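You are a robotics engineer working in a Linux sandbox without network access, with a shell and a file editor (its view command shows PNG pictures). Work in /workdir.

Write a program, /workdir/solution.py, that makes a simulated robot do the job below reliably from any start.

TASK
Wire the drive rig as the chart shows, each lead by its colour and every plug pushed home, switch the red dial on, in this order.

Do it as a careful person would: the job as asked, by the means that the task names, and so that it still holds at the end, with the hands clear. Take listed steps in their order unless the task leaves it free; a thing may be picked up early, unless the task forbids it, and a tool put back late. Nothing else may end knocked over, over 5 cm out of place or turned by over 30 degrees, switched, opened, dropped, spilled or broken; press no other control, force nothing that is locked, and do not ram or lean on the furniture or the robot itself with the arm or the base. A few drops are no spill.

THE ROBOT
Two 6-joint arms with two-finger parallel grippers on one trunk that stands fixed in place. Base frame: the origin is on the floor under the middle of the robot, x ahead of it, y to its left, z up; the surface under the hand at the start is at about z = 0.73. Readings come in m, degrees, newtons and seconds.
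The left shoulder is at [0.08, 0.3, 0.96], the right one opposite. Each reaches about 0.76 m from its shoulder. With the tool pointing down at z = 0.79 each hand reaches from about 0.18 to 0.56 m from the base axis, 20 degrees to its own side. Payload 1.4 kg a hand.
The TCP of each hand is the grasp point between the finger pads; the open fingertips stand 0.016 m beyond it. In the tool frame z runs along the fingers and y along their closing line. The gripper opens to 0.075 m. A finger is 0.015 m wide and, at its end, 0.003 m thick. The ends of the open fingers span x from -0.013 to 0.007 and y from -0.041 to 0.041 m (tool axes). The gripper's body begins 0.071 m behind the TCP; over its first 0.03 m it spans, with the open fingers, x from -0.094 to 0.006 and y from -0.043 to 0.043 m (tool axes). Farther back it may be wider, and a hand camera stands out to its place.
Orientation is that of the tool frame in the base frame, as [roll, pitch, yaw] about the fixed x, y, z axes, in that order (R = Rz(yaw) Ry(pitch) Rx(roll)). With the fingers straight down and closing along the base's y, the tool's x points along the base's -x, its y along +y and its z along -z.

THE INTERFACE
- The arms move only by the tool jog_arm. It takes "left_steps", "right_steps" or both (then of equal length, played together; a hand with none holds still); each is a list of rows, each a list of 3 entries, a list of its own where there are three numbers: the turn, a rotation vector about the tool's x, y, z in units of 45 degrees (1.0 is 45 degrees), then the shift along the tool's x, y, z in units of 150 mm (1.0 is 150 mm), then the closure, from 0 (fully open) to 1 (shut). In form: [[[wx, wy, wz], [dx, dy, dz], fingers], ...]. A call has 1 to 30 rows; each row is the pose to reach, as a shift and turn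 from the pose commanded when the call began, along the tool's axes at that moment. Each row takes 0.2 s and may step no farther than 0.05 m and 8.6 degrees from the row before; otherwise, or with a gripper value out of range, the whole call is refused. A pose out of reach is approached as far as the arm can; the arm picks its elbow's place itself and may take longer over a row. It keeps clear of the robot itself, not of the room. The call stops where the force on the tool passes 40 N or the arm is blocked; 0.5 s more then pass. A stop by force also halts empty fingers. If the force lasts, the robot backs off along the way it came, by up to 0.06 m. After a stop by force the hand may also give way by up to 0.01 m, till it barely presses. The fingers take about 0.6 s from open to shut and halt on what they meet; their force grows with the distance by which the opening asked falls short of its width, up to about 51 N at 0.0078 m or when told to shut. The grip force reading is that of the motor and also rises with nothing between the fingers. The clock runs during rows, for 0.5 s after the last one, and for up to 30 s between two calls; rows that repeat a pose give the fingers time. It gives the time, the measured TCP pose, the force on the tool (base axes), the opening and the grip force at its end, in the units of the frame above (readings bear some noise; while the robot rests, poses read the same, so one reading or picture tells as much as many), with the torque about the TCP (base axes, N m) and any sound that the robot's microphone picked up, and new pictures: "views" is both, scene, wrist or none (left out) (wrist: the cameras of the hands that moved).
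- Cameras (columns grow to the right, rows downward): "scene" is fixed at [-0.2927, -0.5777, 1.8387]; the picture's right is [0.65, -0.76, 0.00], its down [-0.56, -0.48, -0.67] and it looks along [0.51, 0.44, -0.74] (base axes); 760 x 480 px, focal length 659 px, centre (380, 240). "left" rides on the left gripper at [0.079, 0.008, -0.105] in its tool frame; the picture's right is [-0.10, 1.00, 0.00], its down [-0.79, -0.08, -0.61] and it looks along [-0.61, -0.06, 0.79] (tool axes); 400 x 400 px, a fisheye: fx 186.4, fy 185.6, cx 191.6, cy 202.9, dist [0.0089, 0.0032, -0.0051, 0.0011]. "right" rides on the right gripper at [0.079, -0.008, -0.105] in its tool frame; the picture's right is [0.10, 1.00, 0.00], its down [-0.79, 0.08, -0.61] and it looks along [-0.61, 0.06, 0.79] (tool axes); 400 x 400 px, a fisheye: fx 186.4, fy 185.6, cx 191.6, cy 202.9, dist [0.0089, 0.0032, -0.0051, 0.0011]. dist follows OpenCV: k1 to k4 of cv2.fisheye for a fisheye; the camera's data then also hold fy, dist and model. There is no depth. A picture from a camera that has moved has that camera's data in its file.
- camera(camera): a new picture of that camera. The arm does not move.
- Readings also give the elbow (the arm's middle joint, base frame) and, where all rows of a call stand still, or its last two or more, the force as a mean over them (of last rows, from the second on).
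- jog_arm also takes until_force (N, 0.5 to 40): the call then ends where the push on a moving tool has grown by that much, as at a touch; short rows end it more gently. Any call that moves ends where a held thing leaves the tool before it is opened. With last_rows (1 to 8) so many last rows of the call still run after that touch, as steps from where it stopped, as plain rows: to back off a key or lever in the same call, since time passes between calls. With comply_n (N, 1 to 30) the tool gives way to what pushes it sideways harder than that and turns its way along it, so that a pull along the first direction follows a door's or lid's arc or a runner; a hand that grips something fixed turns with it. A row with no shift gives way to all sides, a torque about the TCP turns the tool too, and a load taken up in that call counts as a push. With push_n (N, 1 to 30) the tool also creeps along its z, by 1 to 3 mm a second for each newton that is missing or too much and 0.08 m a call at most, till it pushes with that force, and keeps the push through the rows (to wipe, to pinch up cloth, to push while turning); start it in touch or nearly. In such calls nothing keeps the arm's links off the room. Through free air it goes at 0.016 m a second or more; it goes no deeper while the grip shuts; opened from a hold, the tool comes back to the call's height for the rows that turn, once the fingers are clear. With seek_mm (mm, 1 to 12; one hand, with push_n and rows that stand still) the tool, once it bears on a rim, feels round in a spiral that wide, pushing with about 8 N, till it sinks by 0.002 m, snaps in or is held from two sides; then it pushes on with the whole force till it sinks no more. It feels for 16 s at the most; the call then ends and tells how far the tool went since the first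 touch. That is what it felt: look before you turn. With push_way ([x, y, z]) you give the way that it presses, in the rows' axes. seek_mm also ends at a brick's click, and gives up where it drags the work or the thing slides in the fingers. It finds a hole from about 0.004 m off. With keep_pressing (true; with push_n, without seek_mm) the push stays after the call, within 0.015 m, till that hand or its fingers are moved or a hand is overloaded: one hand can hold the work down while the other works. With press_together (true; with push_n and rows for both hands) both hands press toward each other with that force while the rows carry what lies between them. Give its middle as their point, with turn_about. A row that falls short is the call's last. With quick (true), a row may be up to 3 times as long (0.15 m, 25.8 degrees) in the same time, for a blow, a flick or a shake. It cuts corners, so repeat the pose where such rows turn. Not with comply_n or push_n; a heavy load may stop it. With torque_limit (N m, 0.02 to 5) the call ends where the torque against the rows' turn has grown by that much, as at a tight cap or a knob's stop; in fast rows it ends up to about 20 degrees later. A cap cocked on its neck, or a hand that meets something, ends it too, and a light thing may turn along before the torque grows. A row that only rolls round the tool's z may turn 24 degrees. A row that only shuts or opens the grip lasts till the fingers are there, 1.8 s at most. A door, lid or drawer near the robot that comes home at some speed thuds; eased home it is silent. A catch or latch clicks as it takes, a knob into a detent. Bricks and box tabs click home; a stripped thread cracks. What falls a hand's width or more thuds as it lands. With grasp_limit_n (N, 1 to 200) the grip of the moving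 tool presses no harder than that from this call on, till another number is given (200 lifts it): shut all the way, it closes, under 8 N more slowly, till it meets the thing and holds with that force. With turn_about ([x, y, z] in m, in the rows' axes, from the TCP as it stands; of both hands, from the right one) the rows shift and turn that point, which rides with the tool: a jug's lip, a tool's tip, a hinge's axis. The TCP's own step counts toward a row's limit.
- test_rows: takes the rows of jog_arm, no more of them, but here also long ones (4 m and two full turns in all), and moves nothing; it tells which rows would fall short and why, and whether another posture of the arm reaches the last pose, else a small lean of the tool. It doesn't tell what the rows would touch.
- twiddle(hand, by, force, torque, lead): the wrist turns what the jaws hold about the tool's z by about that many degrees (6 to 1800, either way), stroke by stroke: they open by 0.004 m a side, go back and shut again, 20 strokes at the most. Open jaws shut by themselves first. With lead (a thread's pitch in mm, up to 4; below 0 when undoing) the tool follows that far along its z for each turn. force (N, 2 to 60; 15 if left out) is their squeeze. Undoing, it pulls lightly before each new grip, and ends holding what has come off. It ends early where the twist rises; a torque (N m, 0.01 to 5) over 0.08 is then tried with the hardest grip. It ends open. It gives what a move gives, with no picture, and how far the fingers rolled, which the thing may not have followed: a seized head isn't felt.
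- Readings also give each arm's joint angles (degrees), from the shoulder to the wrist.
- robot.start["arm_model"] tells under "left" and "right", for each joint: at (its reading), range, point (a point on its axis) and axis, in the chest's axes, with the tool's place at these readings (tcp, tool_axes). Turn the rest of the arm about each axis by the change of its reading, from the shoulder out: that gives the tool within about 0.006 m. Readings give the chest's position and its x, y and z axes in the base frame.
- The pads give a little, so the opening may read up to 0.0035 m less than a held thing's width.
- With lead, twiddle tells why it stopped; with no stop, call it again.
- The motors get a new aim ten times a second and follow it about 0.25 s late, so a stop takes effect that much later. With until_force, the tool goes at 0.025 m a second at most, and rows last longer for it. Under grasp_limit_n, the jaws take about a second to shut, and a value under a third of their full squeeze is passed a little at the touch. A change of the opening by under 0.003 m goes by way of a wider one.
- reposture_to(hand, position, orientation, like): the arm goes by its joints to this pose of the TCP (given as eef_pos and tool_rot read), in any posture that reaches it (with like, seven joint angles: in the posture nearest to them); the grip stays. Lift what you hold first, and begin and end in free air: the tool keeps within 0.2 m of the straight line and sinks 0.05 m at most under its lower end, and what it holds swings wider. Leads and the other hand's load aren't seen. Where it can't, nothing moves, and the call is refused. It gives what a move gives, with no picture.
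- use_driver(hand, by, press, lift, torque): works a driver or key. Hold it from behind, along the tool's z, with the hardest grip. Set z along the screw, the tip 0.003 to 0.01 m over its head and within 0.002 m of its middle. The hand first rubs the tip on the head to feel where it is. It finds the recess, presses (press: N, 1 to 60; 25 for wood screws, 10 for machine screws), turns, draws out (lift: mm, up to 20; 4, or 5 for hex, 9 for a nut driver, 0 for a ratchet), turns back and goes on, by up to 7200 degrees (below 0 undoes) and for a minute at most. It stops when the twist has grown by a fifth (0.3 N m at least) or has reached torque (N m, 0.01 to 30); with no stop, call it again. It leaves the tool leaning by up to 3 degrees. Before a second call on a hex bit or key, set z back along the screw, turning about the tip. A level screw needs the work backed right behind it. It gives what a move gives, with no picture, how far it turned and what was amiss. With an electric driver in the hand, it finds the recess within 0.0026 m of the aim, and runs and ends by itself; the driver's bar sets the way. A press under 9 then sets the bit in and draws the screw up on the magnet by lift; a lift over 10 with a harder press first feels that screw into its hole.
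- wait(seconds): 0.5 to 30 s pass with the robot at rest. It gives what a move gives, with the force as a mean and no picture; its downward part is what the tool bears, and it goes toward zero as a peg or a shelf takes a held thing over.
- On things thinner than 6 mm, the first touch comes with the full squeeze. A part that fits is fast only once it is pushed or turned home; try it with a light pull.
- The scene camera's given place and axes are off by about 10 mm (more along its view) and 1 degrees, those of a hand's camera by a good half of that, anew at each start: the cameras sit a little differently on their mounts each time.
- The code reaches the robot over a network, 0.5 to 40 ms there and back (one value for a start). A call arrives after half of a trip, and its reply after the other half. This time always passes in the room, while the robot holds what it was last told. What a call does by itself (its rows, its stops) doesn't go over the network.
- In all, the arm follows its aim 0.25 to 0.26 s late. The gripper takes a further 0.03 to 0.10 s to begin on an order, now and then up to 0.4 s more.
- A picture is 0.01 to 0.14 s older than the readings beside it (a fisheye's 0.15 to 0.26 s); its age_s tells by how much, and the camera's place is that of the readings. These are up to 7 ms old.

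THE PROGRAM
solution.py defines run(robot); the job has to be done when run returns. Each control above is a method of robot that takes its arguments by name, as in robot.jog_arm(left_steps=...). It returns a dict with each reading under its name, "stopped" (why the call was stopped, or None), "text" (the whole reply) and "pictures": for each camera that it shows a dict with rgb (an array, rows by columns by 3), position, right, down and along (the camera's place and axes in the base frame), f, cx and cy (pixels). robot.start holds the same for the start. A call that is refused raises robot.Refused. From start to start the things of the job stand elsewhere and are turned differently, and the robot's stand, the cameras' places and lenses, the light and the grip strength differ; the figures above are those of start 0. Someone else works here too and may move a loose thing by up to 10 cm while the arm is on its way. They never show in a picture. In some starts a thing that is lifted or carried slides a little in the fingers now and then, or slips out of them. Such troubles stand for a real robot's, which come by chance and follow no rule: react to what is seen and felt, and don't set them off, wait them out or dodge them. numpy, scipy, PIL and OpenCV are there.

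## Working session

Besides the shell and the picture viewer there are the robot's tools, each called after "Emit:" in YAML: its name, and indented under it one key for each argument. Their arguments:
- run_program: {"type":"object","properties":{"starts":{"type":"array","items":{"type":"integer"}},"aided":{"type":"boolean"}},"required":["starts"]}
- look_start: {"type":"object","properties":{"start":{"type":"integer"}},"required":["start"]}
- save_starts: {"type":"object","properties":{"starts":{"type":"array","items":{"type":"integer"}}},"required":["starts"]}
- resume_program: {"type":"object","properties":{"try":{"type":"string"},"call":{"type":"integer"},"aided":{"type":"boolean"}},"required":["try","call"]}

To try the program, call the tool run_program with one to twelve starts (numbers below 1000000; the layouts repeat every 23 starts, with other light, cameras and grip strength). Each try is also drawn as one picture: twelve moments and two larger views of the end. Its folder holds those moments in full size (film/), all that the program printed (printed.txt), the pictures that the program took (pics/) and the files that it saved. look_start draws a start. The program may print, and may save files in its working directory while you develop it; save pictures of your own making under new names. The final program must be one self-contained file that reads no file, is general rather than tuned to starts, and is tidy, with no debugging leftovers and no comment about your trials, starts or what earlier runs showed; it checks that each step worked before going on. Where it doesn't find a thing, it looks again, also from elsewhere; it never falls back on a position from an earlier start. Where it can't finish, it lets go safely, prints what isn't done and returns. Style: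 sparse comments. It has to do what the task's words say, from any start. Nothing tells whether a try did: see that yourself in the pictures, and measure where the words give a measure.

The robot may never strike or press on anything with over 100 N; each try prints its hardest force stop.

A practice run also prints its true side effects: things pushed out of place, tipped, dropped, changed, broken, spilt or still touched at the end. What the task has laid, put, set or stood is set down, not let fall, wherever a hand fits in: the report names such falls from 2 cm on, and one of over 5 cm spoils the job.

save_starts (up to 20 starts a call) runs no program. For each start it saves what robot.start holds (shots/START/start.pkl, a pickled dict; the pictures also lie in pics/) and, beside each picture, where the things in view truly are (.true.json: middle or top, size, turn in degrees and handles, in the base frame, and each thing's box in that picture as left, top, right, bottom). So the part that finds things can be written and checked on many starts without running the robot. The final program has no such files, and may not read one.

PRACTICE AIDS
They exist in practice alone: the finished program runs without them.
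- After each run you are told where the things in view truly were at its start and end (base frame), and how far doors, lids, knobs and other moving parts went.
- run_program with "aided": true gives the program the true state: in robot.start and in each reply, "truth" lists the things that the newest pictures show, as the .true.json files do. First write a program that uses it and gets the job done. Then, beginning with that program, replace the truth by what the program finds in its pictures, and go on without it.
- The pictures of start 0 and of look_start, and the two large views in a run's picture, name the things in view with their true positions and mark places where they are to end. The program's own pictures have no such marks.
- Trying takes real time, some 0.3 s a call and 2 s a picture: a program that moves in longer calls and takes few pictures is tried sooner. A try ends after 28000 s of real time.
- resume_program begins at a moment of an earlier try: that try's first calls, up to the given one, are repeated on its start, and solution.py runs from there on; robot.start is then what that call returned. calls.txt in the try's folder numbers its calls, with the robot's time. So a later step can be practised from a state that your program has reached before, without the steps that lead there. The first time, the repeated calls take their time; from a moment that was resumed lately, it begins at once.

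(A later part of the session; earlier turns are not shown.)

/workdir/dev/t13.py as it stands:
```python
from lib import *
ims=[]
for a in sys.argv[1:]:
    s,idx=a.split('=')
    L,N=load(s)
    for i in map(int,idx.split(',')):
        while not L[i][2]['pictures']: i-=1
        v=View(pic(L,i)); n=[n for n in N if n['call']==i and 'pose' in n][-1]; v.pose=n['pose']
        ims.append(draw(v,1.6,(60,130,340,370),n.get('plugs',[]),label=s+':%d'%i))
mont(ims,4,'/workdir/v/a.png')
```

View /workdir/runs/020_start52/film.png

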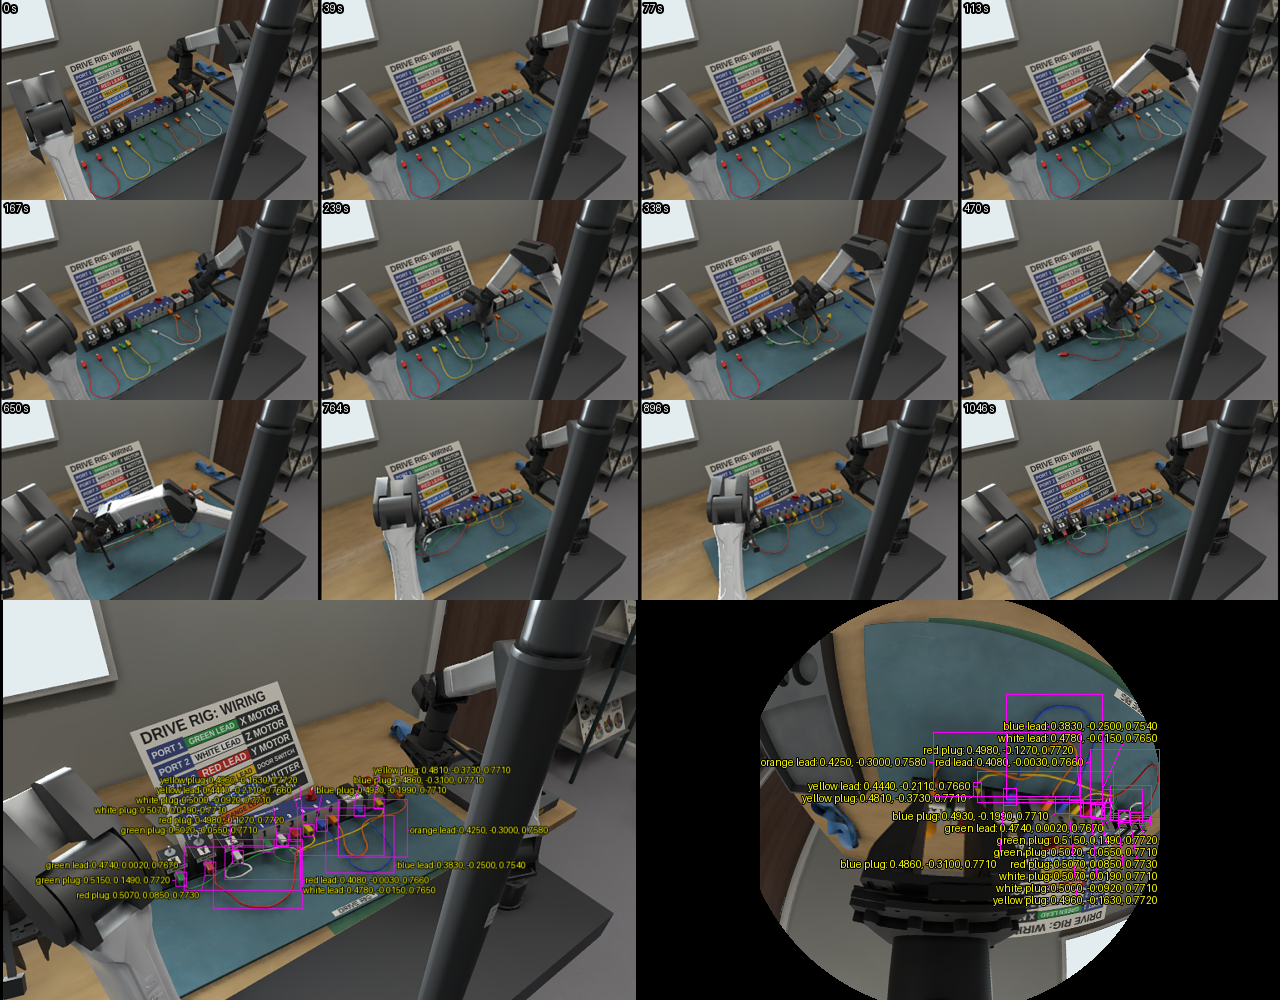

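```bash
cd /workdir; awk '$1>=476 && $1<=592' runs/020_start52/trace.txt | cut -c1-200 | head -120
```

```text
477   locate right [0.2 1.3 -0.7 -0.1 -0.5 -0.0] sd [0.8 0.5 0.4 0.1 0.3 0.2] q 0.79
477 walk cost 1.44
477 plan green [-74.1 143.4 7.6 -1.0 -0.8 62.4] -> X MOTOR  False
479   locate right [-0.5 0.2 0.5 -0.2 0.0 -0.1] sd [0.4 0.4 0.4 0.1 0.2 0.1] q 0.83
479 walk cost 1.44
479 plan green [-73.9 142.0 7.5 -0.3 -0.4 66.7] -> X MOTOR  True
481   locate right [-0.8 -0.2 -0.5 -0.1 -0.6 0.1] sd [0.5 0.3 0.3 0.1 0.1 0.2] q 0.77
481 hover [-73.7 142.0 7.4 -1.3 2.0 56.8] ERR [0.1 -0.0 -0.6] true yaw -116 pitch 0
483   locate right [-0.4 -1.9 -0.1 -0.2 -0.6 -0.6] sd [0.5 0.4 0.2 0.1 0.2 0.2] q 0.82
483 near [-74.1 142.8 7.5 -1.5 2.6 57.1] 0.35 ERR [-0.3 0.8 -0.5] true yaw -116 pitch 1
483 
484   settle [-0.1 1.2 -0.2 0.2 0.0 0.3]
486   locate right [0.8 0.2 -1.1 0.1 -0.1 -0.0] sd [0.5 0.5 0.2 0.1 0.1 0.3] q 0.70
486 gripped 0.0139 [-72.8 142.0 7.6 -0.2 2.4 57.0] held [-3.6 0.1 15.8 -180.0 -39.4 180.0] ERR [-2.0 0.0 -0.4] true yaw -122 pitch 1
488   locate right [0.4 -2.9 -0.4 -0.7 -0.0 -0.1] sd [0.4 0.4 0.4 0.1 0.3 0.2] q 0.63
488 hold 0.0142 [-51.3 216.3 19.8 -16.9 1.1 -1.7] rise 2.8 0.33 SLID ERR [-0.5 0.3 -0.2] true yaw -181 pitch 2
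490   locate right [-0.6 -0.7 0.4 -0.1 0.1 0.2] sd [0.5 0.4 0.4 0.1 0.4 0.2] q 0.65
490 hold 0.0142 [-50.2 217.4 18.1 -16.9 6.1 -1.8] rise 0.0 0.92  ERR [-0.4 0.4 0.1] true yaw -179 pitch 7
490   miss [23.2 78.3 17.6 16.8 -6.4 0.9]
491 REPLY None | heard: pop, pop
492   locate right [-0.1 -2.1 -2.3 -0.2 -0.8 -0.3] sd [1.4 0.4 0.2 0.1 0.4 0.4] q 0.63
492 hold 0.0142 [-21.4 308.0 7.6 2.9 0.0 -0.4] rise -0.8 0.49 SLID ERR [0.4 0.0 -0.4] true yaw -180 pitch 0
492   miss [-5.8 -12.9 25.6 -2.9 -0.0 0.4]
494   locate right [-1.0 0.7 0.5 0.1 -0.2 0.1] sd [0.9 0.3 0.2 0.1 0.3 0.3] q 0.68
494 hold 0.0142 [-21.9 315.8 35.2 4.6 -1.8 0.1] rise 0.0 0.92  ERR [-0.1 -0.2 -0.8] true yaw -179 pitch -2
494   miss [-5.2 -20.9 -2.8 -4.6 1.8 -0.2]
496   locate right [-0.5 0.7 0.4 0.2 -0.0 0.1] sd [0.9 0.4 0.2 0.1 0.3 0.3] q 0.62
496 hold 0.0142 [-22.5 314.5 42.1 4.3 -1.8 0.3] rise -0.2 0.88  ERR [-0.7 0.5 -0.9] true yaw -179 pitch -2
496   miss [-4.7 -19.6 -9.7 -4.3 1.8 -0.4]
498   locate right [-0.0 0.1 0.2 0.1 0.0 0.0] sd [0.8 0.4 0.2 0.1 0.3 0.2] q 0.70
498 hold 0.0139 [-22.5 312.3 43.7 3.9 -1.5 0.2] rise 0.0 0.88  ERR [-0.7 0.3 -0.3] true yaw -179 pitch -1
498   miss [-4.7 -17.4 -11.1 -3.9 1.5 -0.3]
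500   locate right [-0.2 1.1 0.3 0.1 0.0 -0.1] sd [0.8 0.4 0.3 0.1 0.3 0.2] q 0.72
500 hold 0.0139 [-26.1 311.8 42.7 3.4 -1.5 0.5] rise 0.0 0.83  ERR [-0.3 -0.2 -0.3] true yaw -179 pitch -1
500   miss [-1.1 -17.1 -10.1 -3.4 1.5 -0.6]
502   locate right [-1.0 1.1 -0.2 0.0 0.1 0.2] sd [0.8 0.4 0.3 0.1 0.3 0.2] q 0.77
502 hold 0.0139 [-26.7 308.5 42.2 2.7 -1.0 0.4] rise -0.2 0.89  ERR [-0.9 0.5 -0.8] true yaw -179 pitch -1
502   miss [-0.5 -13.7 -9.4 -2.7 1.0 -0.4]
504 pushed X MOTOR 13 2 -8.8  ERR [9.6 -11.0 2.2] true yaw -178 pitch 0
505   locate right [-1.0 1.1 0.0 0.1 -0.2 0.1] sd [1.0 0.5 0.2 0.1 0.3 0.3] q 0.75
505 hold 0.0139 [-22.9 305.6 30.9 4.1 -0.6 1.2] rise 0.0 0.85  ERR [-0.1 -0.4 -0.1] true yaw -178 pitch 0
507   locate right [-1.4 0.3 -0.5 -0.2 -0.0 0.1] sd [0.8 0.5 0.3 0.1 0.3 0.2] q 0.72
507 hold 0.0139 [-27.8 306.5 39.4 2.1 -0.5 0.5] rise -0.2 0.87  ERR [-2.0 0.5 -0.6] true yaw -179 pitch 0
507   miss [0.6 -11.7 -5.4 -2.1 0.5 -0.5]
509   locate right [-0.0 0.5 0.8 0.2 -0.0 0.0] sd [0.9 0.6 0.3 0.1 0.3 0.3] q 0.66
509 hold 0.0139 [-30.1 299.2 35.9 0.8 -0.0 0.5] rise -0.6 0.64  ERR [-1.3 0.2 -0.1] true yaw -179 pitch 0
509   miss [2.9 -4.3 -1.7 -0.8 0.0 -0.5]
511   locate right [0.2 0.0 0.2 0.1 -0.0 0.0] sd [0.8 0.5 0.3 0.1 0.3 0.3] q 0.65
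511 hold 0.0139 [-28.7 298.4 35.5 0.6 0.0 0.2] rise -0.4 0.67  ERR [-0.9 0.4 -0.5] true yaw -179 pitch 0
511   miss [1.5 -3.5 -1.3 -0.6 -0.0 -0.2]
513   locate right [0.3 0.1 -0.0 -0.0 0.1 -0.1] sd [0.9 0.5 0.3 0.1 0.3 0.3] q 0.70
513 hold 0.0139 [-27.0 298.1 36.5 0.6 -0.3 0.0] rise -0.6 0.67  ERR [-1.2 0.1 -0.5] true yaw -180 pitch 0
513   miss [-0.2 -3.1 -2.4 -0.6 0.3 -0.0]
515   locate right [0.1 -0.0 0.1 -0.0 -0.1 0.0] sd [0.9 0.5 0.2 0.1 0.3 0.3] q 0.66
515 hold 0.0139 [-26.5 297.4 35.5 0.5 -0.1 0.2] rise -0.4 0.70  ERR [-0.7 0.4 -0.5] true yaw -179 pitch 0
515   miss [-0.7 -2.4 -1.3 -0.5 0.1 -0.2]
517   locate right [-0.3 0.1 0.0 0.1 0.1 0.1] sd [0.9 0.5 0.2 0.1 0.3 0.3] q 0.65
517 hold 0.0139 [-27.4 296.8 35.4 0.3 -1.1 0.0] rise -0.6 0.59 SLID ERR [-0.6 -0.2 -0.6] true yaw -180 pitch 0
517 TROUBLE the green plug cannot be aimed
519   locate right [1.2 -2.7 -0.9 -0.1 0.2 0.2] sd [0.9 0.5 0.3 0.1 0.2 0.3] q 0.74
519 hold 0.0139 [-60.8 290.4 21.8 -1.4 1.2 0.1] rise -0.2 0.86  ERR [-3.0 -0.6 -0.2] true yaw -180 pitch 2
524   locate right [0.4 0.7 0.4 0.0 0.2 -0.1] sd [0.7 0.4 0.4 0.1 0.2 0.2] q 0.90
527   locate left [-1.7 -0.2 -0.0 -0.1 -0.2 0.1] sd [0.9 0.3 0.6 0.1 0.3 0.2] q 0.89
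527 home? X MOTOR [-4.1 -0.2 -0.0] 0.05 0.00
527 home? X MOTOR [-5.1 -0.1 0.0] 0.05 0.00
529   locate left [0.3 0.3 0.6 0.1 0.2 0.0] sd [0.6 0.4 0.4 0.1 0.2 0.2] q 0.89
529 home? X MOTOR [-3.7 -0.1 -0.0] 0.06 0.00
529 home? X MOTOR [-4.9 -0.3 0.0] 0.07 0.00
529 walk cost 1.00
529 plan green [-58.8 288.8 7.5 1.0 -0.5 33.5] -> X MOTOR  True
531   locate left [-1.7 -1.6 -0.0 0.0 -0.1 -0.1] sd [0.5 0.5 0.3 0.1 0.2 0.2] q 0.96
531 hover [-58.0 290.2 7.6 -3.1 -0.3 26.6] ERR [2.8 1.2 -3.4] true yaw -149 pitch -11
533   locate left [-0.7 -0.5 -0.1 0.2 -0.2 0.1] sd [0.6 0.5 0.3 0.1 0.2 0.3] q 0.91
533 near [-57.3 290.0 7.8 -2.9 -0.7 25.6] 0.39 ERR [3.5 1.0 -3.2] true yaw -149 pitch -11
533 
534   settle [-3.2 1.4 -2.8 0.3 0.8 -0.3]
535   settle [-3.4 1.0 -2.5 0.2 0.5 -0.1]
538   locate left [0.3 0.2 -0.0 0.1 -0.1 0.2] sd [0.7 0.6 0.3 0.1 0.3 0.3] q 0.90
538 gripped 0.0142 [-56.3 287.5 7.6 -0.5 -0.6 25.3] held [0.1 -0.2 16.5 180.0 -30.9 -179.9] ERR [3.5 2.5 -2.4] true yaw -154 pitch -10
540   locate left [-1.1 0.1 0.2 -0.1 -0.2 -0.1] sd [0.8 0.5 0.3 0.1 0.3 0.2] q 0.89
540 hold 0.0142 [-39.1 293.5 35.7 -0.4 -0.8 0.1] rise -0.4 0.97  ERR [3.7 0.5 -2.3] true yaw -179 pitch -10
542   locate left [-0.5 -0.2 -0.1 0.0 -0.1 0.1] sd [0.7 0.4 0.3 0.1 0.4 0.2] q 0.88
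542 hold 0.0139 [-27.9 294.5 32.9 0.0 -0.5 0.4] rise -0.4 0.97  ERR [3.9 0.5 -2.1] true yaw -179 pitch -10
542   miss [0.7 0.3 0.1 -0.0 0.5 -0.4]
544 pushed X MOTOR 13 2 -8.4  ERR [11.6 0.0 -1.8] true yaw -180 pitch -10
545   locate left [-0.1 0.1 0.1 0.0 -0.1 -0.2] sd [0.7 0.4 0.2 0.1 0.3 0.2] q 0.91
545 hold 0.0139 [-21.7 295.3 32.1 -0.2 -0.1 -0.3] rise -0.4 0.97  ERR [3.1 0.3 -2.9] true yaw -180 pitch -10
546 pushed X MOTOR 16 2 -10.3  ERR [14.6 -1.0 -0.8] true yaw -180 pitch -10
547   locate left [-1.0 0.2 -0.2 -0.1 0.1 0.1] sd [0.7 0.4 0.3 0.1 0.4 0.2] q 0.90
547 hold 0.0139 [-24.5 296.4 31.5 -0.0 -0.0 -0.3] rise -0.4 0.96  ERR [3.3 0.4 -2.5] true yaw -180 pitch -10
549   locate left [0.3 -0.5 -0.0 0.0 -0.0 -0.0] sd [0.7 0.4 0.3 0.1 0.3 0.2] q 0.91
549 hold 0.0139 [-28.2 293.7 34.4 -0.1 0.0 -0.0] rise -0.4 0.96  ERR [2.6 0.7 -2.6] true yaw -180 pitch -9
549   miss [1.0 1.3 -0.2 0.1 -0.0 0.0]
551   locate left [-0.2 0.1 0.2 -0.0 -0.0 0.1] sd [0.7 0.4 0.3 0.1 0.3 0.2] q 0.91
551 hold 0.0139 [-26.7 295.4 34.1 -0.1 0.0 -0.1] rise -0.4 0.96  ERR [3.1 0.4 -2.9] true yaw -180 pitch -10
551   miss [-0.5 -0.4 0.1 0.1 -0.0 0.1]
553 pushed X MOTOR 13 2 -12.4  ERR [14.6 -2.0 -0.8] true yaw -180 pitch -9
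554   locate left [0.1 0.3 -0.3 0.0 -0.1 -0.1] sd [0.7 0.4 0.3 0.1 0.3 0.2] q 0.91
554 hold 0.0139 [-25.5 297.4 31.1 0.0 0.7 -0.6] rise -0.4 0.97  ERR [2.3 0.4 -2.9] true yaw -180 pitch -9
556   locate left [0.2 0.1 0.4 0.1 0.1 0.2] sd [0.7 0.4 0.3 0.1 0.3 0.2] q 0.90
556 hold 0.0139 [-27.9 294.5 34.5 -0.1 0.0 0.0] rise -0.4 0.97  ERR [2.9 0.5 -2.5] true yaw -180 pitch -10
556   miss [0.7 0.5 -2.3 0.1 -0.0 -0.0]
558   locate left [-0.5 -0.3 -0.2 -0.1 -0.0 -0.1] sd [0.7 0.4 0.3 0.1 0.3 0.2] q 0.93
558 hold 0.0139 [-26.9 294.6 32.1 0.0 -0.1 -0.0] rise -0.4 0.97  ERR [2.9 0.6 -2.9] true yaw -180 pitch -10
558   miss [-0.3 0.4 0.1 -0.0 0.1 0.0]
560 pushed X MOTOR 13 2 -6.3  ERR [8.6 -2.0 -1.8] true yaw -180 pitch -10
561   locate left [-0.1 0.6 0.1 0.0 -0.1 -0.1] sd [0.7 0.4 0.3 0.1 0.3 0.2] q 0.90
561 hold 0.0139 [-19.6 297.4 32.6 -0.1 -0.1 -0.4] rise -0.4 0.97  ERR [2.2 0.4 -2.4] true yaw -180 pitch -10
562 pushed X MOTOR 16 2 -5.0  ERR [7.6 0.0 -3.8] true yaw -180 pitch -10
563   locate left [-0.5 -0.2 0.2 0.0 -0.0 0.1] sd [0.7 0.4 0.2 0.1 0.3 0.2] q 0.91
563 hold 0.0139 [-18.6 295.3 34.5 -0.2 -0.4 -0.3] rise -0.4 0.97  ERR [2.2 0.3 -2.5] true yaw -180 pitch -10
564 pushed X MOTOR 19 2 -3.5  ERR [4.6 -4.0 -1.8] true yaw -180 pitch -10
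565   locate left [-0.4 -0.6 -0.9 0.4 -0.0 -0.4] sd [1.2 0.8 0.5 0.1 0.5 0.3] q 0.29
565 hold 0.0139 [-16.7 298.7 31.8 -0.0 -0.4 -0.0] rise -0.4 0.97  ERR [1.1 -0.3 -3.2] true yaw -180 pitch -10
566 drawn 3 [-36.3 296.4 28.2 0.1 0.8 -0.4]
567   locate left [0.6 -2.1 -0.9 0.3 0.1 -0.6] sd [1.1 0.8 0.6 0.1 0.5 0.3] q 0.33
567 hold 0.0139 [-36.3 296.4 28.2 0.1 0.8 -0.4] rise -0.6 0.97  ERR [1.5 0.4 -1.8] true yaw -180 pitch -9
569   locate left [0.2 -1.7 -1.1 0.4 -0.0 -0.7] sd [1.2 0.8 0.6 0.1 0.5 0.3] q 0.33
569 hold 0.0139 [-28.1 296.6 32.1 0.0 -0.0 0.0] rise -0.4 0.97  ERR [1.7 0.6 -1.9] true yaw -180 pitch -10
569 TROUBLE the green plug cannot be aimed
```

```bash
cd /workdir; cat parts/d_arm.py
```

```text
# ---------------------------------------------------------------- arms

class Chain:
    """An arm's joints in the base frame."""

    def __init__(self, model, chest):
        self.used = np.linalg.norm(model["axis"], axis=1) > 0.5
        self.home = np.radians(model["at"])[self.used]
        self.limits = np.radians(model["range"])[self.used]
        self.points = apply(chest, model["point"])[self.used]
        self.axes = unit(np.array(model["axis"], float)[self.used]) @ chest[:3, :3].T
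        self.tool = chest @ frame(model["tcp"], Rotation.from_matrix(np.array(model["tool_axes"]).T).as_matrix())

    def forward(self, angles):
        T, points, axes = np.eye(4), [], []
        for point, axis, angle in zip(self.points, self.axes, angles - self.home):
            points.append(apply(T, point))
            axes.append(T[:3, :3] @ axis)
            rotation = turn(axis * angle)
            T = T @ frame(point - rotation @ point, rotation)
        tool, points, axes = T @ self.tool, np.array(points), np.array(axes)
        return tool, np.hstack([np.cross(axes, tool[:3, 3] - points), axes]).T, points

    def backward(self, goal, angles, margin=0.0):
        """Joint angles for a pose, and whether they reach it."""
        weights = np.r_[1, 1, 1, 0.2, 0.2, 0.2]
        for _ in range(25):
            tool, jacobian, _ = self.forward(angles)
            miss, jacobian = difference(goal, tool) * weights, jacobian * weights[:, None]
            if np.linalg.norm(miss) < 0.3 * MM:
                return angles, True
            step = np.linalg.solve(jacobian.T @ jacobian + 1e-4 * np.eye(6), jacobian.T @ miss)
            angles = np.clip(angles + step * min(1, 0.5 / np.abs(step).max()),
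                             self.limits[:, 0] + margin, self.limits[:, 1] - margin)
        return angles, False

    def influence(self, angles):
        """How faults of the joints, the stand, the tool's seat and sag move the tool off its reading."""
        tool, jacobian, points = self.forward(angles)
        stand = np.eye(6)
        stand[:3, 3:] = np.cross(np.eye(3), tool[:3, 3] - [0.45, 0, MAT_HEIGHT]).T
        levers = np.linalg.norm((points[3:5] - points[1:3])[:, :2], axis=1)
        return np.hstack([jacobian, stand, np.kron(np.eye(2), tool[:3, :3]), jacobian[:, 1:3] * levers])


class Arm:
    """Moves a hand to true poses in the rig's frame, and learns from its pictures how far the readings are off."""

    FAULTS = np.r_[[0.025] * 6, 0.012, 0.012, 0.004, 0.006, 0.006, 0.02, [0.002] * 3, [0.01] * 3, 0.03, 0.03]
    STIFFNESS = np.array([80, 80, 80, 10, 10, 10])
    RUN_UP = np.array([0.6, 0.6, 0.6, 1.0, 0.8, 0]) * DEG
    PLAY = np.diag(np.r_[[1.2 * MM] * 3, [0.4 * DEG] * 3]) ** 2
    CREEP = np.diag([0.4 * MM, 0.2 * MM, 0, 0, 0, 0.05 * DEG]) ** 2

    def __init__(self, robot, name):
        start = robot.start
        self.robot, self.name, self.side = robot, name, 1 if name == "left" else -1
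        self.chain = Chain(start["arm_model"][name], frame(start["chest position"], np.array(start["chest axes"]).T))
        self.heard = ""
        self.note(start)
        self.aim, self.opening = self.read, FULL_OPENING
        self.mount = inverse(self.read) @ View(start["pictures"][name]).given
        self.assume(np.eye(4))

    def assume(self, rig):
        self.rig = rig
        self.faults, self.doubt = np.zeros(len(self.FAULTS)), np.diag(self.FAULTS) ** 2
        self.leftover, self.seen_from = np.zeros(6), self.angles

    def note(self, reply):
        name = self.name
        rotation = Rotation.from_euler("xyz", reply[name + "_tool_rot"], degrees=True).as_matrix()
        self.read = frame(reply[name + "_eef_pos"], rotation)
        self.angles = np.radians(reply[name + "_joint angles"])[self.chain.used]
        self.width = reply[name + "_gripper_width"]
        self.force = np.array(reply[name + "_force"], float)
        self.stopped = reply["stopped"]
        self.heard += str(reply.get("heard", ""))

    def error(self, angles):
        nearness = np.exp(-((angles - self.seen_from) ** 2).sum() / 0.4 ** 2)
        return self.chain.influence(angles) @ self.faults + nearness * self.leftover

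    @property
    def tool(self):
        return inverse(self.rig) @ nudged(self.read, self.error(self.angles))

    def reading_for(self, tool):
        """What the hand reads when it truly is at tool."""
        angles = self.angles
        for _ in range(3):
            read = nudged(self.rig @ tool, -self.error(angles))
            angles = self.chain.backward(read, angles)[0]
        return read

    def reaches(self, tool):
        angles = self.chain.home
        for _ in range(2):
            read = nudged(self.rig @ tool, -self.error(angles))
            farther = shifted(read, 0.012 * unit((read[:3, 3] - self.chain.points[0]) * [1, 1, 0]))
            angles, reached = self.chain.backward(farther, angles, 4 * DEG)
        return reached

    def jog(self, aims, pace=0.025, hold=0, **options):
        """Plays a path of commanded poses in the base frame."""
        path = [self.aim]
        for aim in aims:
            step, begin = difference(aim, path[-1]), path[-1]
            count = int(max(np.linalg.norm(step[:3]) / pace, np.linalg.norm(step[3:]) / (8 * DEG))) + 1
            path += [nudged(begin, step * k / count) for k in range(1, count + 1)]
        path = path[1:] + path[-1:] * hold
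        closure = float(np.clip(1 - self.opening / FULL_OPENING, 0, 1))
        for first in range(0, len(path), 30):
            part = path[first:first + 30]
            rows = [[(turn_vector(step[:3, :3]) / (45 * DEG)).tolist(), (step[:3, 3] / 0.15).tolist(), closure]
                    for step in inverse(self.aim) @ part]
            self.note(self.robot.jog_arm(**{self.name + "_steps": rows}, **options))
            self.aim = part[-1]
            if self.stopped:
                self.aim = self.read
                return False
        return True

    def move(self, *tools, **options):
        return self.jog([self.reading_for(tool) for tool in tools], **options)

    def settle(self, tool, tolerance=0.5 * MM, tries=5):
        """Corrects the command till the soft joints have come to the pose."""
        for _ in range(tries):
            miss = difference(self.reading_for(tool), self.read)
            trace("  settle", fmt(miss))  # DEV
            if np.abs(miss * [1, 1, 1, 0.03, 0.03, 0.03]).max() < tolerance:
                return True
            self.jog([nudged(self.aim, 0.8 * miss)], hold=1)
        return False

    def bent(self, aim, change):
        """A command with its joints turned by change(jacobian)."""
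        angles = self.chain.backward(aim, self.angles)[0]
        tool, jacobian, _ = self.chain.forward(angles)
        return nudged(aim, difference(self.chain.forward(angles + change(jacobian))[0], tool))

    def glide(self, aim):
        """Comes to a command from behind with all joints turning, so that friction and play repeat."""
        def run_up(jacobian):
            change = np.linalg.lstsq(jacobian, np.r_[-0.011 * self.rig[:3, 0], 0, 0, 0], rcond=0.005)[0]
            return np.sign(change) * np.maximum(np.abs(change), self.RUN_UP)

        begin = self.bent(aim, run_up)
        step = difference(aim, begin)
        self.jog([shifted(self.aim, -0.008 * self.rig[:3, 0]), begin]
                 + [nudged(begin, share * step) for share in (0, 0.25, 0.5, 0.7, 0.87, 1)], hold=2)

    def press(self, aim, force, point):
        """Presses at point and rocks about it; each soft joint is bent off aim as far as the load bends it back."""
        tool = self.tool
        wrench = (np.array([force, np.cross(point - tool[:3, 3], force)]) @ self.rig[:3, :3].T).ravel()
        pivot, path = inverse(tool) @ frame(point), []
        for row, share in enumerate([0, 0, 0.08, 0.16, 0.26, 0.38, 0.5, 0.6, 0.75, 0.9] + [1] * 10 + [0.5, 0]):
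            rock = frame(rotation=turn(2 * DEG * (share > 0.7) * np.array([0, np.cos(0.9 * row), np.sin(0.9 * row)])))
            path.append(self.bent(aim @ pivot @ rock @ inverse(pivot),
                                  lambda jacobian: share * jacobian.T @ wrench / self.STIFFNESS))
        self.jog(path, pace=0.048, hold=2)

    def grip(self, opening, **options):
        self.opening = opening
        self.jog([], hold=2, **options)

    def release(self):
        self.jog([self.read])
        self.grip(OPENING)

    def park(self):
        raised = shifted(self.aim, max(0.87 - self.aim[2, 3], 0) * EZ)
        self.jog([raised, frame([0.36, self.side * 0.42, 0.9], tool_axes(15 * DEG))], pace=0.045)

    def expect_rig_at(self, pushed, socket):
        """Takes in that the rig may have been pushed back by this much at a socket."""
        self.rig = self.rig @ frame(pushed * EX)
        sideways = (self.rig @ seated(socket))[1, 3]
        for way in ([0.6, 0, 0, 0, 0, 0], [0, 0.2, 0, 0, 0, 0], [2 * sideways, 0, 0, 0, 0, 2]):
            self.doubt[6:12, 6:12] += pushed ** 2 * np.outer(way, way)

    def picture(self):
        data = self.robot.camera(camera=self.name)["pictures"][self.name]
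        return self.prepare(View(data))

    def prepare(self, view):
        view.covered = gripper_cover(view, self.mount, self.width)
        view.pose = self.tool @ self.mount
        return view

    def locate(self, view, clutter=()):
        """Finds the hand's true pose from the rig in a picture; clutter are plugs in front of the rig."""
        influence, tool = self.chain.influence(self.angles), self.tool
        self.doubt[6:12, 6:12] += self.CREEP
        to_rig = np.kron(np.eye(2), self.rig[:3, :3].T)
        spread = to_rig @ (influence @ self.doubt @ influence.T + 2 * self.PLAY) @ to_rig.T
        hidden = cv2.dilate(view.covered, np.ones((7, 7), np.uint8))
        for plug in clutter:
            hidden |= plug_cover(view, plug, tool @ self.mount, 3 * MM)
        result = match_rig(view, tool, self.mount, spread, hidden, False)
        if result[2] < 0.75:
            result = max(result, match_rig(view, tool, self.mount, 2 * spread, hidden, True), key=lambda r: r[2])
        correction, covariance, view.quality = result
        trace("  locate", self.name, fmt(correction), "sd", fmt(np.sqrt(np.diag(covariance))), "q %.2f" % view.quality)  # DEV
        if view.quality > GOOD_MATCH:
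            error = difference(self.rig @ nudged(tool, correction), self.read)
            noise = 4 * to_rig.T @ covariance @ to_rig + self.PLAY
            gain = self.doubt @ influence.T @ np.linalg.inv(influence @ self.doubt @ influence.T + noise)
            self.faults = self.faults + gain @ (error - influence @ self.faults)
            self.doubt = self.doubt - gain @ influence @ self.doubt
            self.doubt = (self.doubt + self.doubt.T) / 2
            self.leftover, self.seen_from = error - influence @ self.faults, self.angles
        view.pose = self.tool @ self.mount
        return view
```

```bash
cd /workdir; cat parts/e_plan.py
```

```text
# ---------------------------------------------------------------- what lies on the mat

def apart(a, b):
    return np.linalg.norm(a[:2, 3] - b[:2, 3])


def lying(x, y):
    return frame([x, y, 7.4 * MM])


class Plug:
    """A loose plug; fresh tells that it was seen from near by since a lead was last moved."""

    def __init__(self, colour, pose, trust, fresh):
        self.colour, self.pose, self.trust, self.fresh = colour, pose, trust, fresh

    @property
    def y(self):
        return self.pose[1, 3]


class Mat:
    """Where the loose plugs and the cords were last seen, and which sockets hold a plug."""

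    def __init__(self):
        self.sightings = {colour: [] for colour in COLOURS}
        self.last_seen = {colour: np.array([-0.07, 0]) for colour in COLOURS}
        self.plugged, self.unsure = {}, {}
        self.snags, self.drag_grips = [], []
        self.cells = grid(np.arange(-0.21, -0.01, 0.003), np.arange(-0.39, 0.39, 0.003), [0.005])
        self.cords = {colour: np.zeros(len(self.cells), bool) for colour in COLOURS}

    def update(self, view):
        def distance(pose):
            return np.linalg.norm(pose[:3, 3] - view.pose[:3, 3])

        pixels = view.project(self.cells)
        seen = view.shows(pixels) & (np.linalg.norm(self.cells - view.pose[:3, 3], axis=-1) < 0.28)
        for colour, old in self.sightings.items():
            self.cords[colour][seen] = sample(view.coloured(colour), pixels)[seen] > 0.5
            new = [Plug(colour, pose, score * min(1, 0.22 / distance(pose)), distance(pose) < NEAR)
                   for score, pose in find_plugs(view, colour, self.plugged, [plug.pose for plug in old])]
            for plug in old:
                again = [other for other in new if apart(other.pose, plug.pose) < 0.015]
                if not again:
                    plain = view.shows(view.project(apply(plug.pose, CORNERS * PLUG_HALF))).all()
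                    if plain and distance(plug.pose) < 0.27:
                        plug.trust, plug.fresh = 0.5 * plug.trust, False
                        self.last_seen[colour] = plug.pose[:2, 3]
                    new.append(plug)
                elif not again[0].fresh and again[0].trust < plug.trust:
                    new = [other for other in new if other not in again] + [plug]
            self.sightings[colour] = sorted([plug for plug in new if plug.trust > 0.5], key=lambda p: -p.trust)[:4]

    def loose(self, *colours):
        return [plug for colour in colours or COLOURS for plug in self.sightings[colour][:self.lacking(colour)]]

    def lacking(self, colour):
        return 2 - list(self.plugged.values()).count(colour)

    def unseen(self):
        return [colour for colour in COLOURS if len(self.loose(colour)) < self.lacking(colour)]

    def take(self, plug):
        self.last_seen[plug.colour] = plug.pose[:2, 3]
        for colour, sightings in self.sightings.items():
            self.sightings[colour] = [other for other in sightings if other is not plug]
            for other in sightings:
                other.fresh = False

    def room(self, spots, colour):
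        """Free width beside each place for a plug, with the plugs and cords of the other leads in mind."""
        things = [self.cells[self.cords[other], :2] for other in COLOURS if other != colour]
        things += [apply(plug.pose, grid([-0.02, 0, 0.02], [-0.007, 0.007], [0]))[:, :2]
                   for plug in self.loose() if plug.colour != colour]
        things += [grid(np.arange(-0.1, 0, 0.01), [SOCKET_Y[socket]]) for socket in self.plugged]
        off = np.abs(np.vstack(things + [[[1, 1]]]) - spots[:, None])
        return np.hypot(2 * np.maximum(off[..., 0] - 0.02, 0), off[..., 1]).min(1)

    def overhung(self, plug, width):
        return plug.pose[0, 3] > -0.1 and any(abs(plug.y - SOCKET_Y[socket]) < width for socket in self.plugged)

    def clearance(self, plug, grip, opening):
        """How far the fingers keep from the rig and from other plugs when they take a plug at grip."""
        z, forward, outward = grid(np.arange(-45, 17, 5) * MM, np.linspace(0, 1, 5), np.linspace(-1, 1, 7)).T
        front = np.polyval(np.polyfit(FINGER_FRONT[:, 2], FINGER_FRONT[:, 0], 1), z)
        outside = np.interp(-z, -FINGER[4:, 2], FINGER[4:, 1]) + opening / 2
        points = apply(grasp_pose(grip, LEANS[0]), np.c_[7 * MM + forward * (front - 7 * MM), outward * outside, z])
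        boxes = [(frame([0.035, 0, 0]), [0.035, 0.335, 0.072])]
        boxes += [(shifted(seated(socket), -0.01 * EX), PLUG_HALF) for socket in self.plugged]
        boxes += [(other.pose, PLUG_HALF) for other in self.loose() if apart(other.pose, plug.pose) > 0.01]
        return min((np.abs(apply(inverse(pose), points)) - half).max(1).min() for pose, half in boxes)


# ---------------------------------------------------------------- planning

# With a grip, the plug is dragged by that spot of itself or its cord, and place is where the spot goes.
Move = namedtuple("Move", "plug place socket grip opening", defaults=(None, None, None))
LEANS, LEAN_COSTS = np.array([31, 37, 20]) * DEG, np.array([0, 0.3, 1.2])


def fingertips_at(place, yaw, lean, back):
    """The tool pose whose lowest fingertip corner lies back behind place."""
    lowest = turn(-lean * EY) @ [-7 * MM, 0, -16 * MM]
    return frame(place - turn(yaw * EZ) @ (lowest + back * EX), tool_axes(lean, yaw))


def grasp_pose(plug, lean, height=2 * MM):
    return fingertips_at(plug[:3, 3] * [1, 1, 0] + height * EZ, heading(plug), lean, 8.5 * MM)


def dial_grasp(angle, lean):
    return fingertips_at(DIAL - 14 * MM * EZ, angle, lean, 2 * MM)


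class Planner:
    """Chooses moves that neither drag a lead nor twist it nor hang a cord over a loose plug."""

    def __init__(self, arms, mat, chart):
        self.arms, self.mat = arms, mat
        self.sockets = {colour: sorted(sockets, key=SOCKET_Y.get) for colour, sockets in chart.items()}
        self.known_reach, self.lead = {}, None

    def reach(self, pose):
        """The cost of taking a plug in this pose, by arm and lean."""
        key = tuple(np.round(pose[:2, 3] / 0.005)) + (round(heading(pose) / DEG),)
        if key not in self.known_reach:
            reached = [[arm.reaches(grasp_pose(pose, lean)) for lean in LEANS] for arm in self.arms]
            side = (self.arms[0].rig @ pose)[1, 3]
            self.known_reach[key] = np.where(reached, LEAN_COSTS + np.maximum([[-side], [side]], 0), np.inf)
        return self.known_reach[key]

    def hand_for(self, *poses):
        costs = np.max([self.reach(pose) for pose in poses], 0)
        if not np.isfinite(costs.min()):
            return None
        arm, lean = np.unravel_index(costs.argmin(), costs.shape)
        return self.arms[arm], LEANS[lean]

    def pairs(self, colour):
        """A lead's loose plugs, each with its socket."""
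        return list(zip(sorted(self.mat.loose(colour), key=lambda plug: plug.y),
                        [socket for socket in self.sockets[colour] if socket not in self.mat.plugged]))

    def choose_lead(self, colours):
        """Leads with far to go come first, unless they would cover others that have."""
        ways = [(plug, abs(SOCKET_Y[socket] - plug.y)) for colour in colours for plug, socket in self.pairs(colour)]

        def hindrance(colour):
            right, left = (SOCKET_Y[socket] for socket in self.sockets[colour])
            return sum(-way if plug.colour == colour else way * (right + 0.02 < plug.y < left - 0.02)
                       for plug, way in ways)

        if self.lead not in colours:
            self.lead = min(colours, key=hindrance)
        return self.lead

    def next_move(self, colours):
        lead = self.choose_lead(colours)
        for plug in self.mat.loose(lead):
            if abs(heading(plug.pose)) > 85 * DEG or not self.hand_for(plug.pose, lying(-0.08, plug.y)):
                return self.freeing(plug)
        short = [Move(plug, seated(socket), socket) for colour in colours if colour != lead
                 for plug, socket in self.pairs(colour)
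                 if abs(plug.y - SOCKET_Y[socket]) < 0.07 and self.hand_for(plug.pose, seated(socket))]
        move = short[0] if short else self.walk(lead)
        move = (move.socket and self.clearing(move)) or move
        return self.freeing(move.plug) if self.hemmed_in(move.plug) else move

    def hemmed_in(self, plug):
        snagged = any(apart(plug.pose, snag) < 0.01 for snag in self.mat.snags)
        return snagged or self.mat.overhung(plug, 0.012) or self.mat.clearance(plug, plug.pose, NARROW_OPENING) < -2 * MM

    def place_near(self, pose, colour):
        places = [(cost + 25 * apart(place, pose), place) for place, cost in self.places(colour)
                  if all(apart(place, plug.pose) > 0.033 for plug in self.mat.loose(colour))]
        return min(places, key=lambda option: option[0], default=(0, lying(-0.1, pose[1, 3])))[1]

    def place_beside(self, plug):
        """The roomiest place a short way off, so that a plug dragged there gets under no further cord."""
        x, y = np.clip(plug.pose[:2, 3], [-0.09, -0.35], [-0.055, 0.35])
        spots = grid([x, x - 0.025], y + np.arange(-0.036, 0.037, 0.003))
        tried = np.array([pose[:2, 3] for pose in self.mat.snags + self.mat.drag_grips + [plug.pose]])
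        room = self.mat.room(spots, plug.colour)
        for mate in self.mat.loose(plug.colour):
            if mate is not plug:
                room = np.minimum(room, np.linalg.norm(spots - mate.pose[:2, 3], axis=1) - 0.012)
        costs = (ramp(room, 0.028, 0) + 4 * np.linalg.norm(spots - [x, y], axis=1)
                 + ramp(np.linalg.norm(spots[:, None] - tried, axis=2).min(1), 0.02, 0.01))
        return lying(*spots[costs.argmin()])

    def freeing(self, plug):
        """A drag, by the body or else by the cord, that brings a plug into the open and turns it toward the rig."""
        yaw, spot, options = heading(plug.pose), self.place_beside(plug), []
        for back, askew, flip in grid(np.array([0, 7, 14, 30, 40]) * MM, np.array([0, -30, 30]) * DEG, [0, np.pi]):
            offset, skew, by_cord = frame(-back * EX, turn((askew + flip) * EZ)), abs(np.sin(askew)), back > 0.02
            grip, opening = plug.pose @ offset, (0.015 if by_cord else NARROW_OPENING) + 0.01 * skew
            tried = sum(apart(grip, earlier) < 6 * MM for earlier in self.mat.snags + self.mat.drag_grips)
            cost = 60 * back + 3 * skew + 2 * by_cord + 2 * tried
            cost += 8 * ramp(self.mat.clearance(plug, grip, opening), 1 * MM, -8 * MM)
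            for swing in (90, 45, 15):
                place = spot @ frame(rotation=turn((yaw - np.clip(yaw, -swing * DEG, swing * DEG)) * EZ)) @ offset
                place = shifted(place, min(-0.055 - place[0, 3], 0) * EX)
                if max(abs(heading(grip)), abs(heading(place))) < 100 * DEG:
                    options.append((cost - swing / 60, Move(plug, place, None, grip, opening)))
        for _, move in sorted(options, key=lambda option: option[0]):
            if self.hand_for(move.grip, move.place):
                return move
        raise Trouble(f"no hand reaches the {plug.colour} plug")

    def clearing(self, move):
        """A move that takes a loose plug from under the cord that move will hang up, if there is one."""
        line = SOCKET_Y[move.socket]
        lines = np.array([y for socket, y in SOCKET_Y.items() if socket not in self.mat.plugged])
        for plug, socket in (pair for colour in self.sockets for pair in self.pairs(colour)):
            if plug is not move.plug and abs(plug.y - line) < 0.024 and plug.pose[0, 3] > -0.15:
                spots = grid([-0.06], plug.y + np.arange(-0.1, 0.101, 0.004))
                ys = spots[:, 1]
                room = np.minimum(self.mat.room(spots, plug.colour), np.abs(ys - line) - 0.004)
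                for mate in self.mat.loose(plug.colour):
                    if mate is not plug:
                        room = np.minimum(room, (ys - mate.y) * np.sign(plug.y - mate.y) - 0.008)
                costs = (4 * ramp(room, 0.033, 0) + 8 * np.abs(ys - plug.y) + 2 * np.abs(ys - SOCKET_Y[socket])
                         + ramp(np.abs(ys[:, None] - lines).min(1), 0.036, 0.02) + 9 * (np.abs(ys - line) < 0.028))
                place = lying(*spots[costs.argmin()])
                if self.hand_for(plug.pose, place):
                    return Move(plug, place)
        return None

    def places(self, colour):
        """Places where a plug can be set down, and what speaks against each."""
        places = []
        for x in (-0.06, -0.1):
            spots = grid([x], np.arange(-0.375, 0.376, 0.005))
            room = self.mat.room(spots, colour)
            for first in range(0, len(spots), 4):
                best = first + room[first:first + 4].argmax()
                if room[best] > 0.012:
                    places.append((lying(*spots[best]), 5 * ramp(room[best], 0.045, 0.012) ** 3 + 25 * (-0.06 - x)))
        return places

    def walk(self, colour):
        """The first of the cheapest moves that walk a lead to its sockets, plug by plug."""
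        sockets, loose, places = self.sockets[colour], [plug for plug, _ in self.pairs(colour)], self.places(colour)
        poses = [seated(socket) for socket in sockets] + [plug.pose for plug in loose] + [pose for pose, _ in places]
        xy, reach = np.array(poses)[:, :2, 3], np.array([self.reach(pose).ravel() for pose in poses])
        carry = np.maximum(reach[:, None], reach).min(2) + 1
        carry += np.r_[0, 0, [np.inf] * len(loose), [cost for _, cost in places]]
        carry[:2] = np.inf
        span, order = np.linalg.norm(xy[:, None] - xy, axis=2), xy[:, 1] - xy[:, None, 1]
        strain = (np.maximum(span - 0.24, 0) / 0.06) ** 2 + 20 * (order < 0.033) + 1.5 * ramp(np.abs(order), 0.06, 0.03)
        to_go = np.full(span.shape, np.inf)
        to_go[0, 1] = 0
        for _ in range(8):
            after = to_go + strain
            to_go = np.minimum(to_go, np.minimum((carry[:, :, None] + after).min(1), (after[:, None] + carry).min(2)))
        unplugged = iter((2, 3))
        right, left = (k if socket in self.mat.plugged else next(unplugged) for k, socket in enumerate(sockets))
        options = np.array([carry[right] + after[:, left], carry[left] + after[right]])
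        if not np.isfinite(options.min()):
            raise Trouble(f"no hand reaches the {colour} lead")
        end, to = np.unravel_index(options.argmin(), options.shape)
        trace("walk cost %.2f" % options.min())  # DEV
        return Move(loose[(right, left)[end] - 2], poses[to], sockets[to] if to < 2 else None)
```

```bash
cd /workdir/dev; python t13.py 20:52=481,486,488,492,531,538; cd ..; grep -h pushed runs/017*/trace.txt runs/018*/trace.txt runs/020*/trace.txt | grep SNAP | sed -E 's/.* (1[0-9]|2[0-9]) 2 .*/\1/' | sort | uniq -c; cat parts/a_base.py
```

```text
    326 13
"""Wires the drive rig as its chart shows and then switches the red dial on.

All work is done in the rig's frame: origin on the mat under the middle of the socket wall, x into the
wall, y to the left, z up. Every hand picture is matched to a model of the rig, which tells where the
hand truly is. A plug's frame lies in the middle of its body, with x along the pin.
"""
import itertools
from collections import namedtuple

import cv2
import numpy as np
from scipy.optimize import linear_sum_assignment
from scipy.spatial.transform import Rotation

MM = 0.001
DEG = np.pi / 180
EX, EY, EZ = np.eye(3)

MAT_HEIGHT = 0.738
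SOCKET_Z = 33.2 * MM
SOCKET_Y = {"X MOTOR": 0.295, "Y MOTOR": 0.230, "Z MOTOR": 0.165,
            "PORT 1": 0.090, "PORT 2": 0.054, "PORT 3": 0.018,
            "PORT 4": -0.018, "PORT 5": -0.054, "PORT 6": -0.090,
            "SHUTTER": -0.165, "DOOR SWITCH": -0.230, "LAMP": -0.295}
DEVICES = [socket for socket in SOCKET_Y if not socket.startswith("PORT")]
DIAL = np.array([45, -59.7, 94.5]) * MM
DIAL_ON = -45 * DEG
PLUG_HALF = np.array([13.2, 7.2, 7.2]) * MM
PLUG_ROUNDING = 1.7 * MM
SLEEVE_RADIUS = 4.1 * MM
PIN_LENGTH = 10 * MM
FULL_OPENING = 0.075
OPENING = 0.028
NARROW_OPENING = 0.021
SHUT = 0.005
HOVER = 0.075
CARRY_HEIGHT = 0.052
NEAR = 0.24
GOOD_MATCH = 0.6
PUSH_FORCES = (13, 16, 19, 22)
# Hue, its tolerance (degrees) and least saturation.
HUES = {"red": (-6, 15, 0.22), "orange": (22, 12, 0.3), "yellow": (53, 14, 0.25),
        "green": (138, 26, 0.25), "blue": (223, 13, 0.4)}
COLOURS = list(HUES) + ["white"]
# One finger as the hand camera sees it, in the tool frame, with y counted from the pad.
FINGER = np.array([[-46.3, 0, -43.2], [-26.3, 0, -13.2], [-5.6, 0, 15.7], [7.1, 0, 14.9], [6.6, 2.5, 16.2],
                   [6.3, 7.6, -11.1], [6.1, 22.3, -46.1], [7.3, 23.4, -53.0]]) * MM
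# The fingers' far edge, which faces the socket wall.
FINGER_FRONT = np.array([[-32, 0, -14], [-13, 0, 16]]) * MM


class Trouble(Exception):
    """A step did not work."""


# ---------------------------------------------------------------- geometry

def unit(v):
    return v / (np.linalg.norm(v, axis=-1, keepdims=True) + 1e-12)


def ramp(value, low, high):
    return np.clip((value - low) / (high - low), 0, 1)


def wrap(angle):
    return (angle + np.pi) % (2 * np.pi) - np.pi


def grid(*axes):
    return np.stack(np.meshgrid(*axes, indexing="ij"), -1).reshape(-1, len(axes)).astype(float)


def turn(vector):
    return cv2.Rodrigues(np.asarray(vector, float))[0]


def turn_vector(matrix):
    return Rotation.from_matrix(matrix).as_rotvec()


def frame(position=(0, 0, 0), rotation=np.eye(3)):
    T = np.eye(4)
    T[:3, :3], T[:3, 3] = rotation, position
    return T


def inverse(T):
    return frame(-T[:3, 3] @ T[:3, :3], T[:3, :3].T)


def apply(T, points):
    return np.asarray(points, float) @ T[:3, :3].T + T[:3, 3]


def shifted(T, shift):
    return frame(T[:3, 3] + shift, T[:3, :3])


def nudged(T, step):
    return frame(T[:3, 3] + step[:3], turn(step[3:]) @ T[:3, :3])


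def difference(A, B):
    return np.r_[A[:3, 3] - B[:3, 3], turn_vector(A[:3, :3] @ B[:3, :3].T)]


def heading(T):
    return np.arctan2(T[1, 0], T[0, 0])


def tool_axes(lean, yaw=0.0):
    """Fingers down, leaning forward by lean, and closing across the direction yaw."""
    return turn(yaw * EZ) @ turn(-lean * EY) @ np.diag([-1.0, 1, -1])


def solve(residuals, x, weights, spread, scale, rounds=3):
    """Robust Gauss-Newton fit under a prior of zero mean; gives the estimate and its covariance."""
    x, stiffness = np.array(x, float), np.linalg.inv(spread)
    for _ in range(rounds):
        r = residuals(x)
        J = np.stack([(residuals(x + 1e-5 * e) - r) / 1e-5 for e in np.eye(len(x))], 1)
        w = weights / (1 + (r / scale) ** 2) ** 2
        covariance = np.linalg.inv(J.T @ (J * w[:, None]) + stiffness)
        x -= covariance @ (J.T @ (w * r) + stiffness @ x)
    return x, covariance
```

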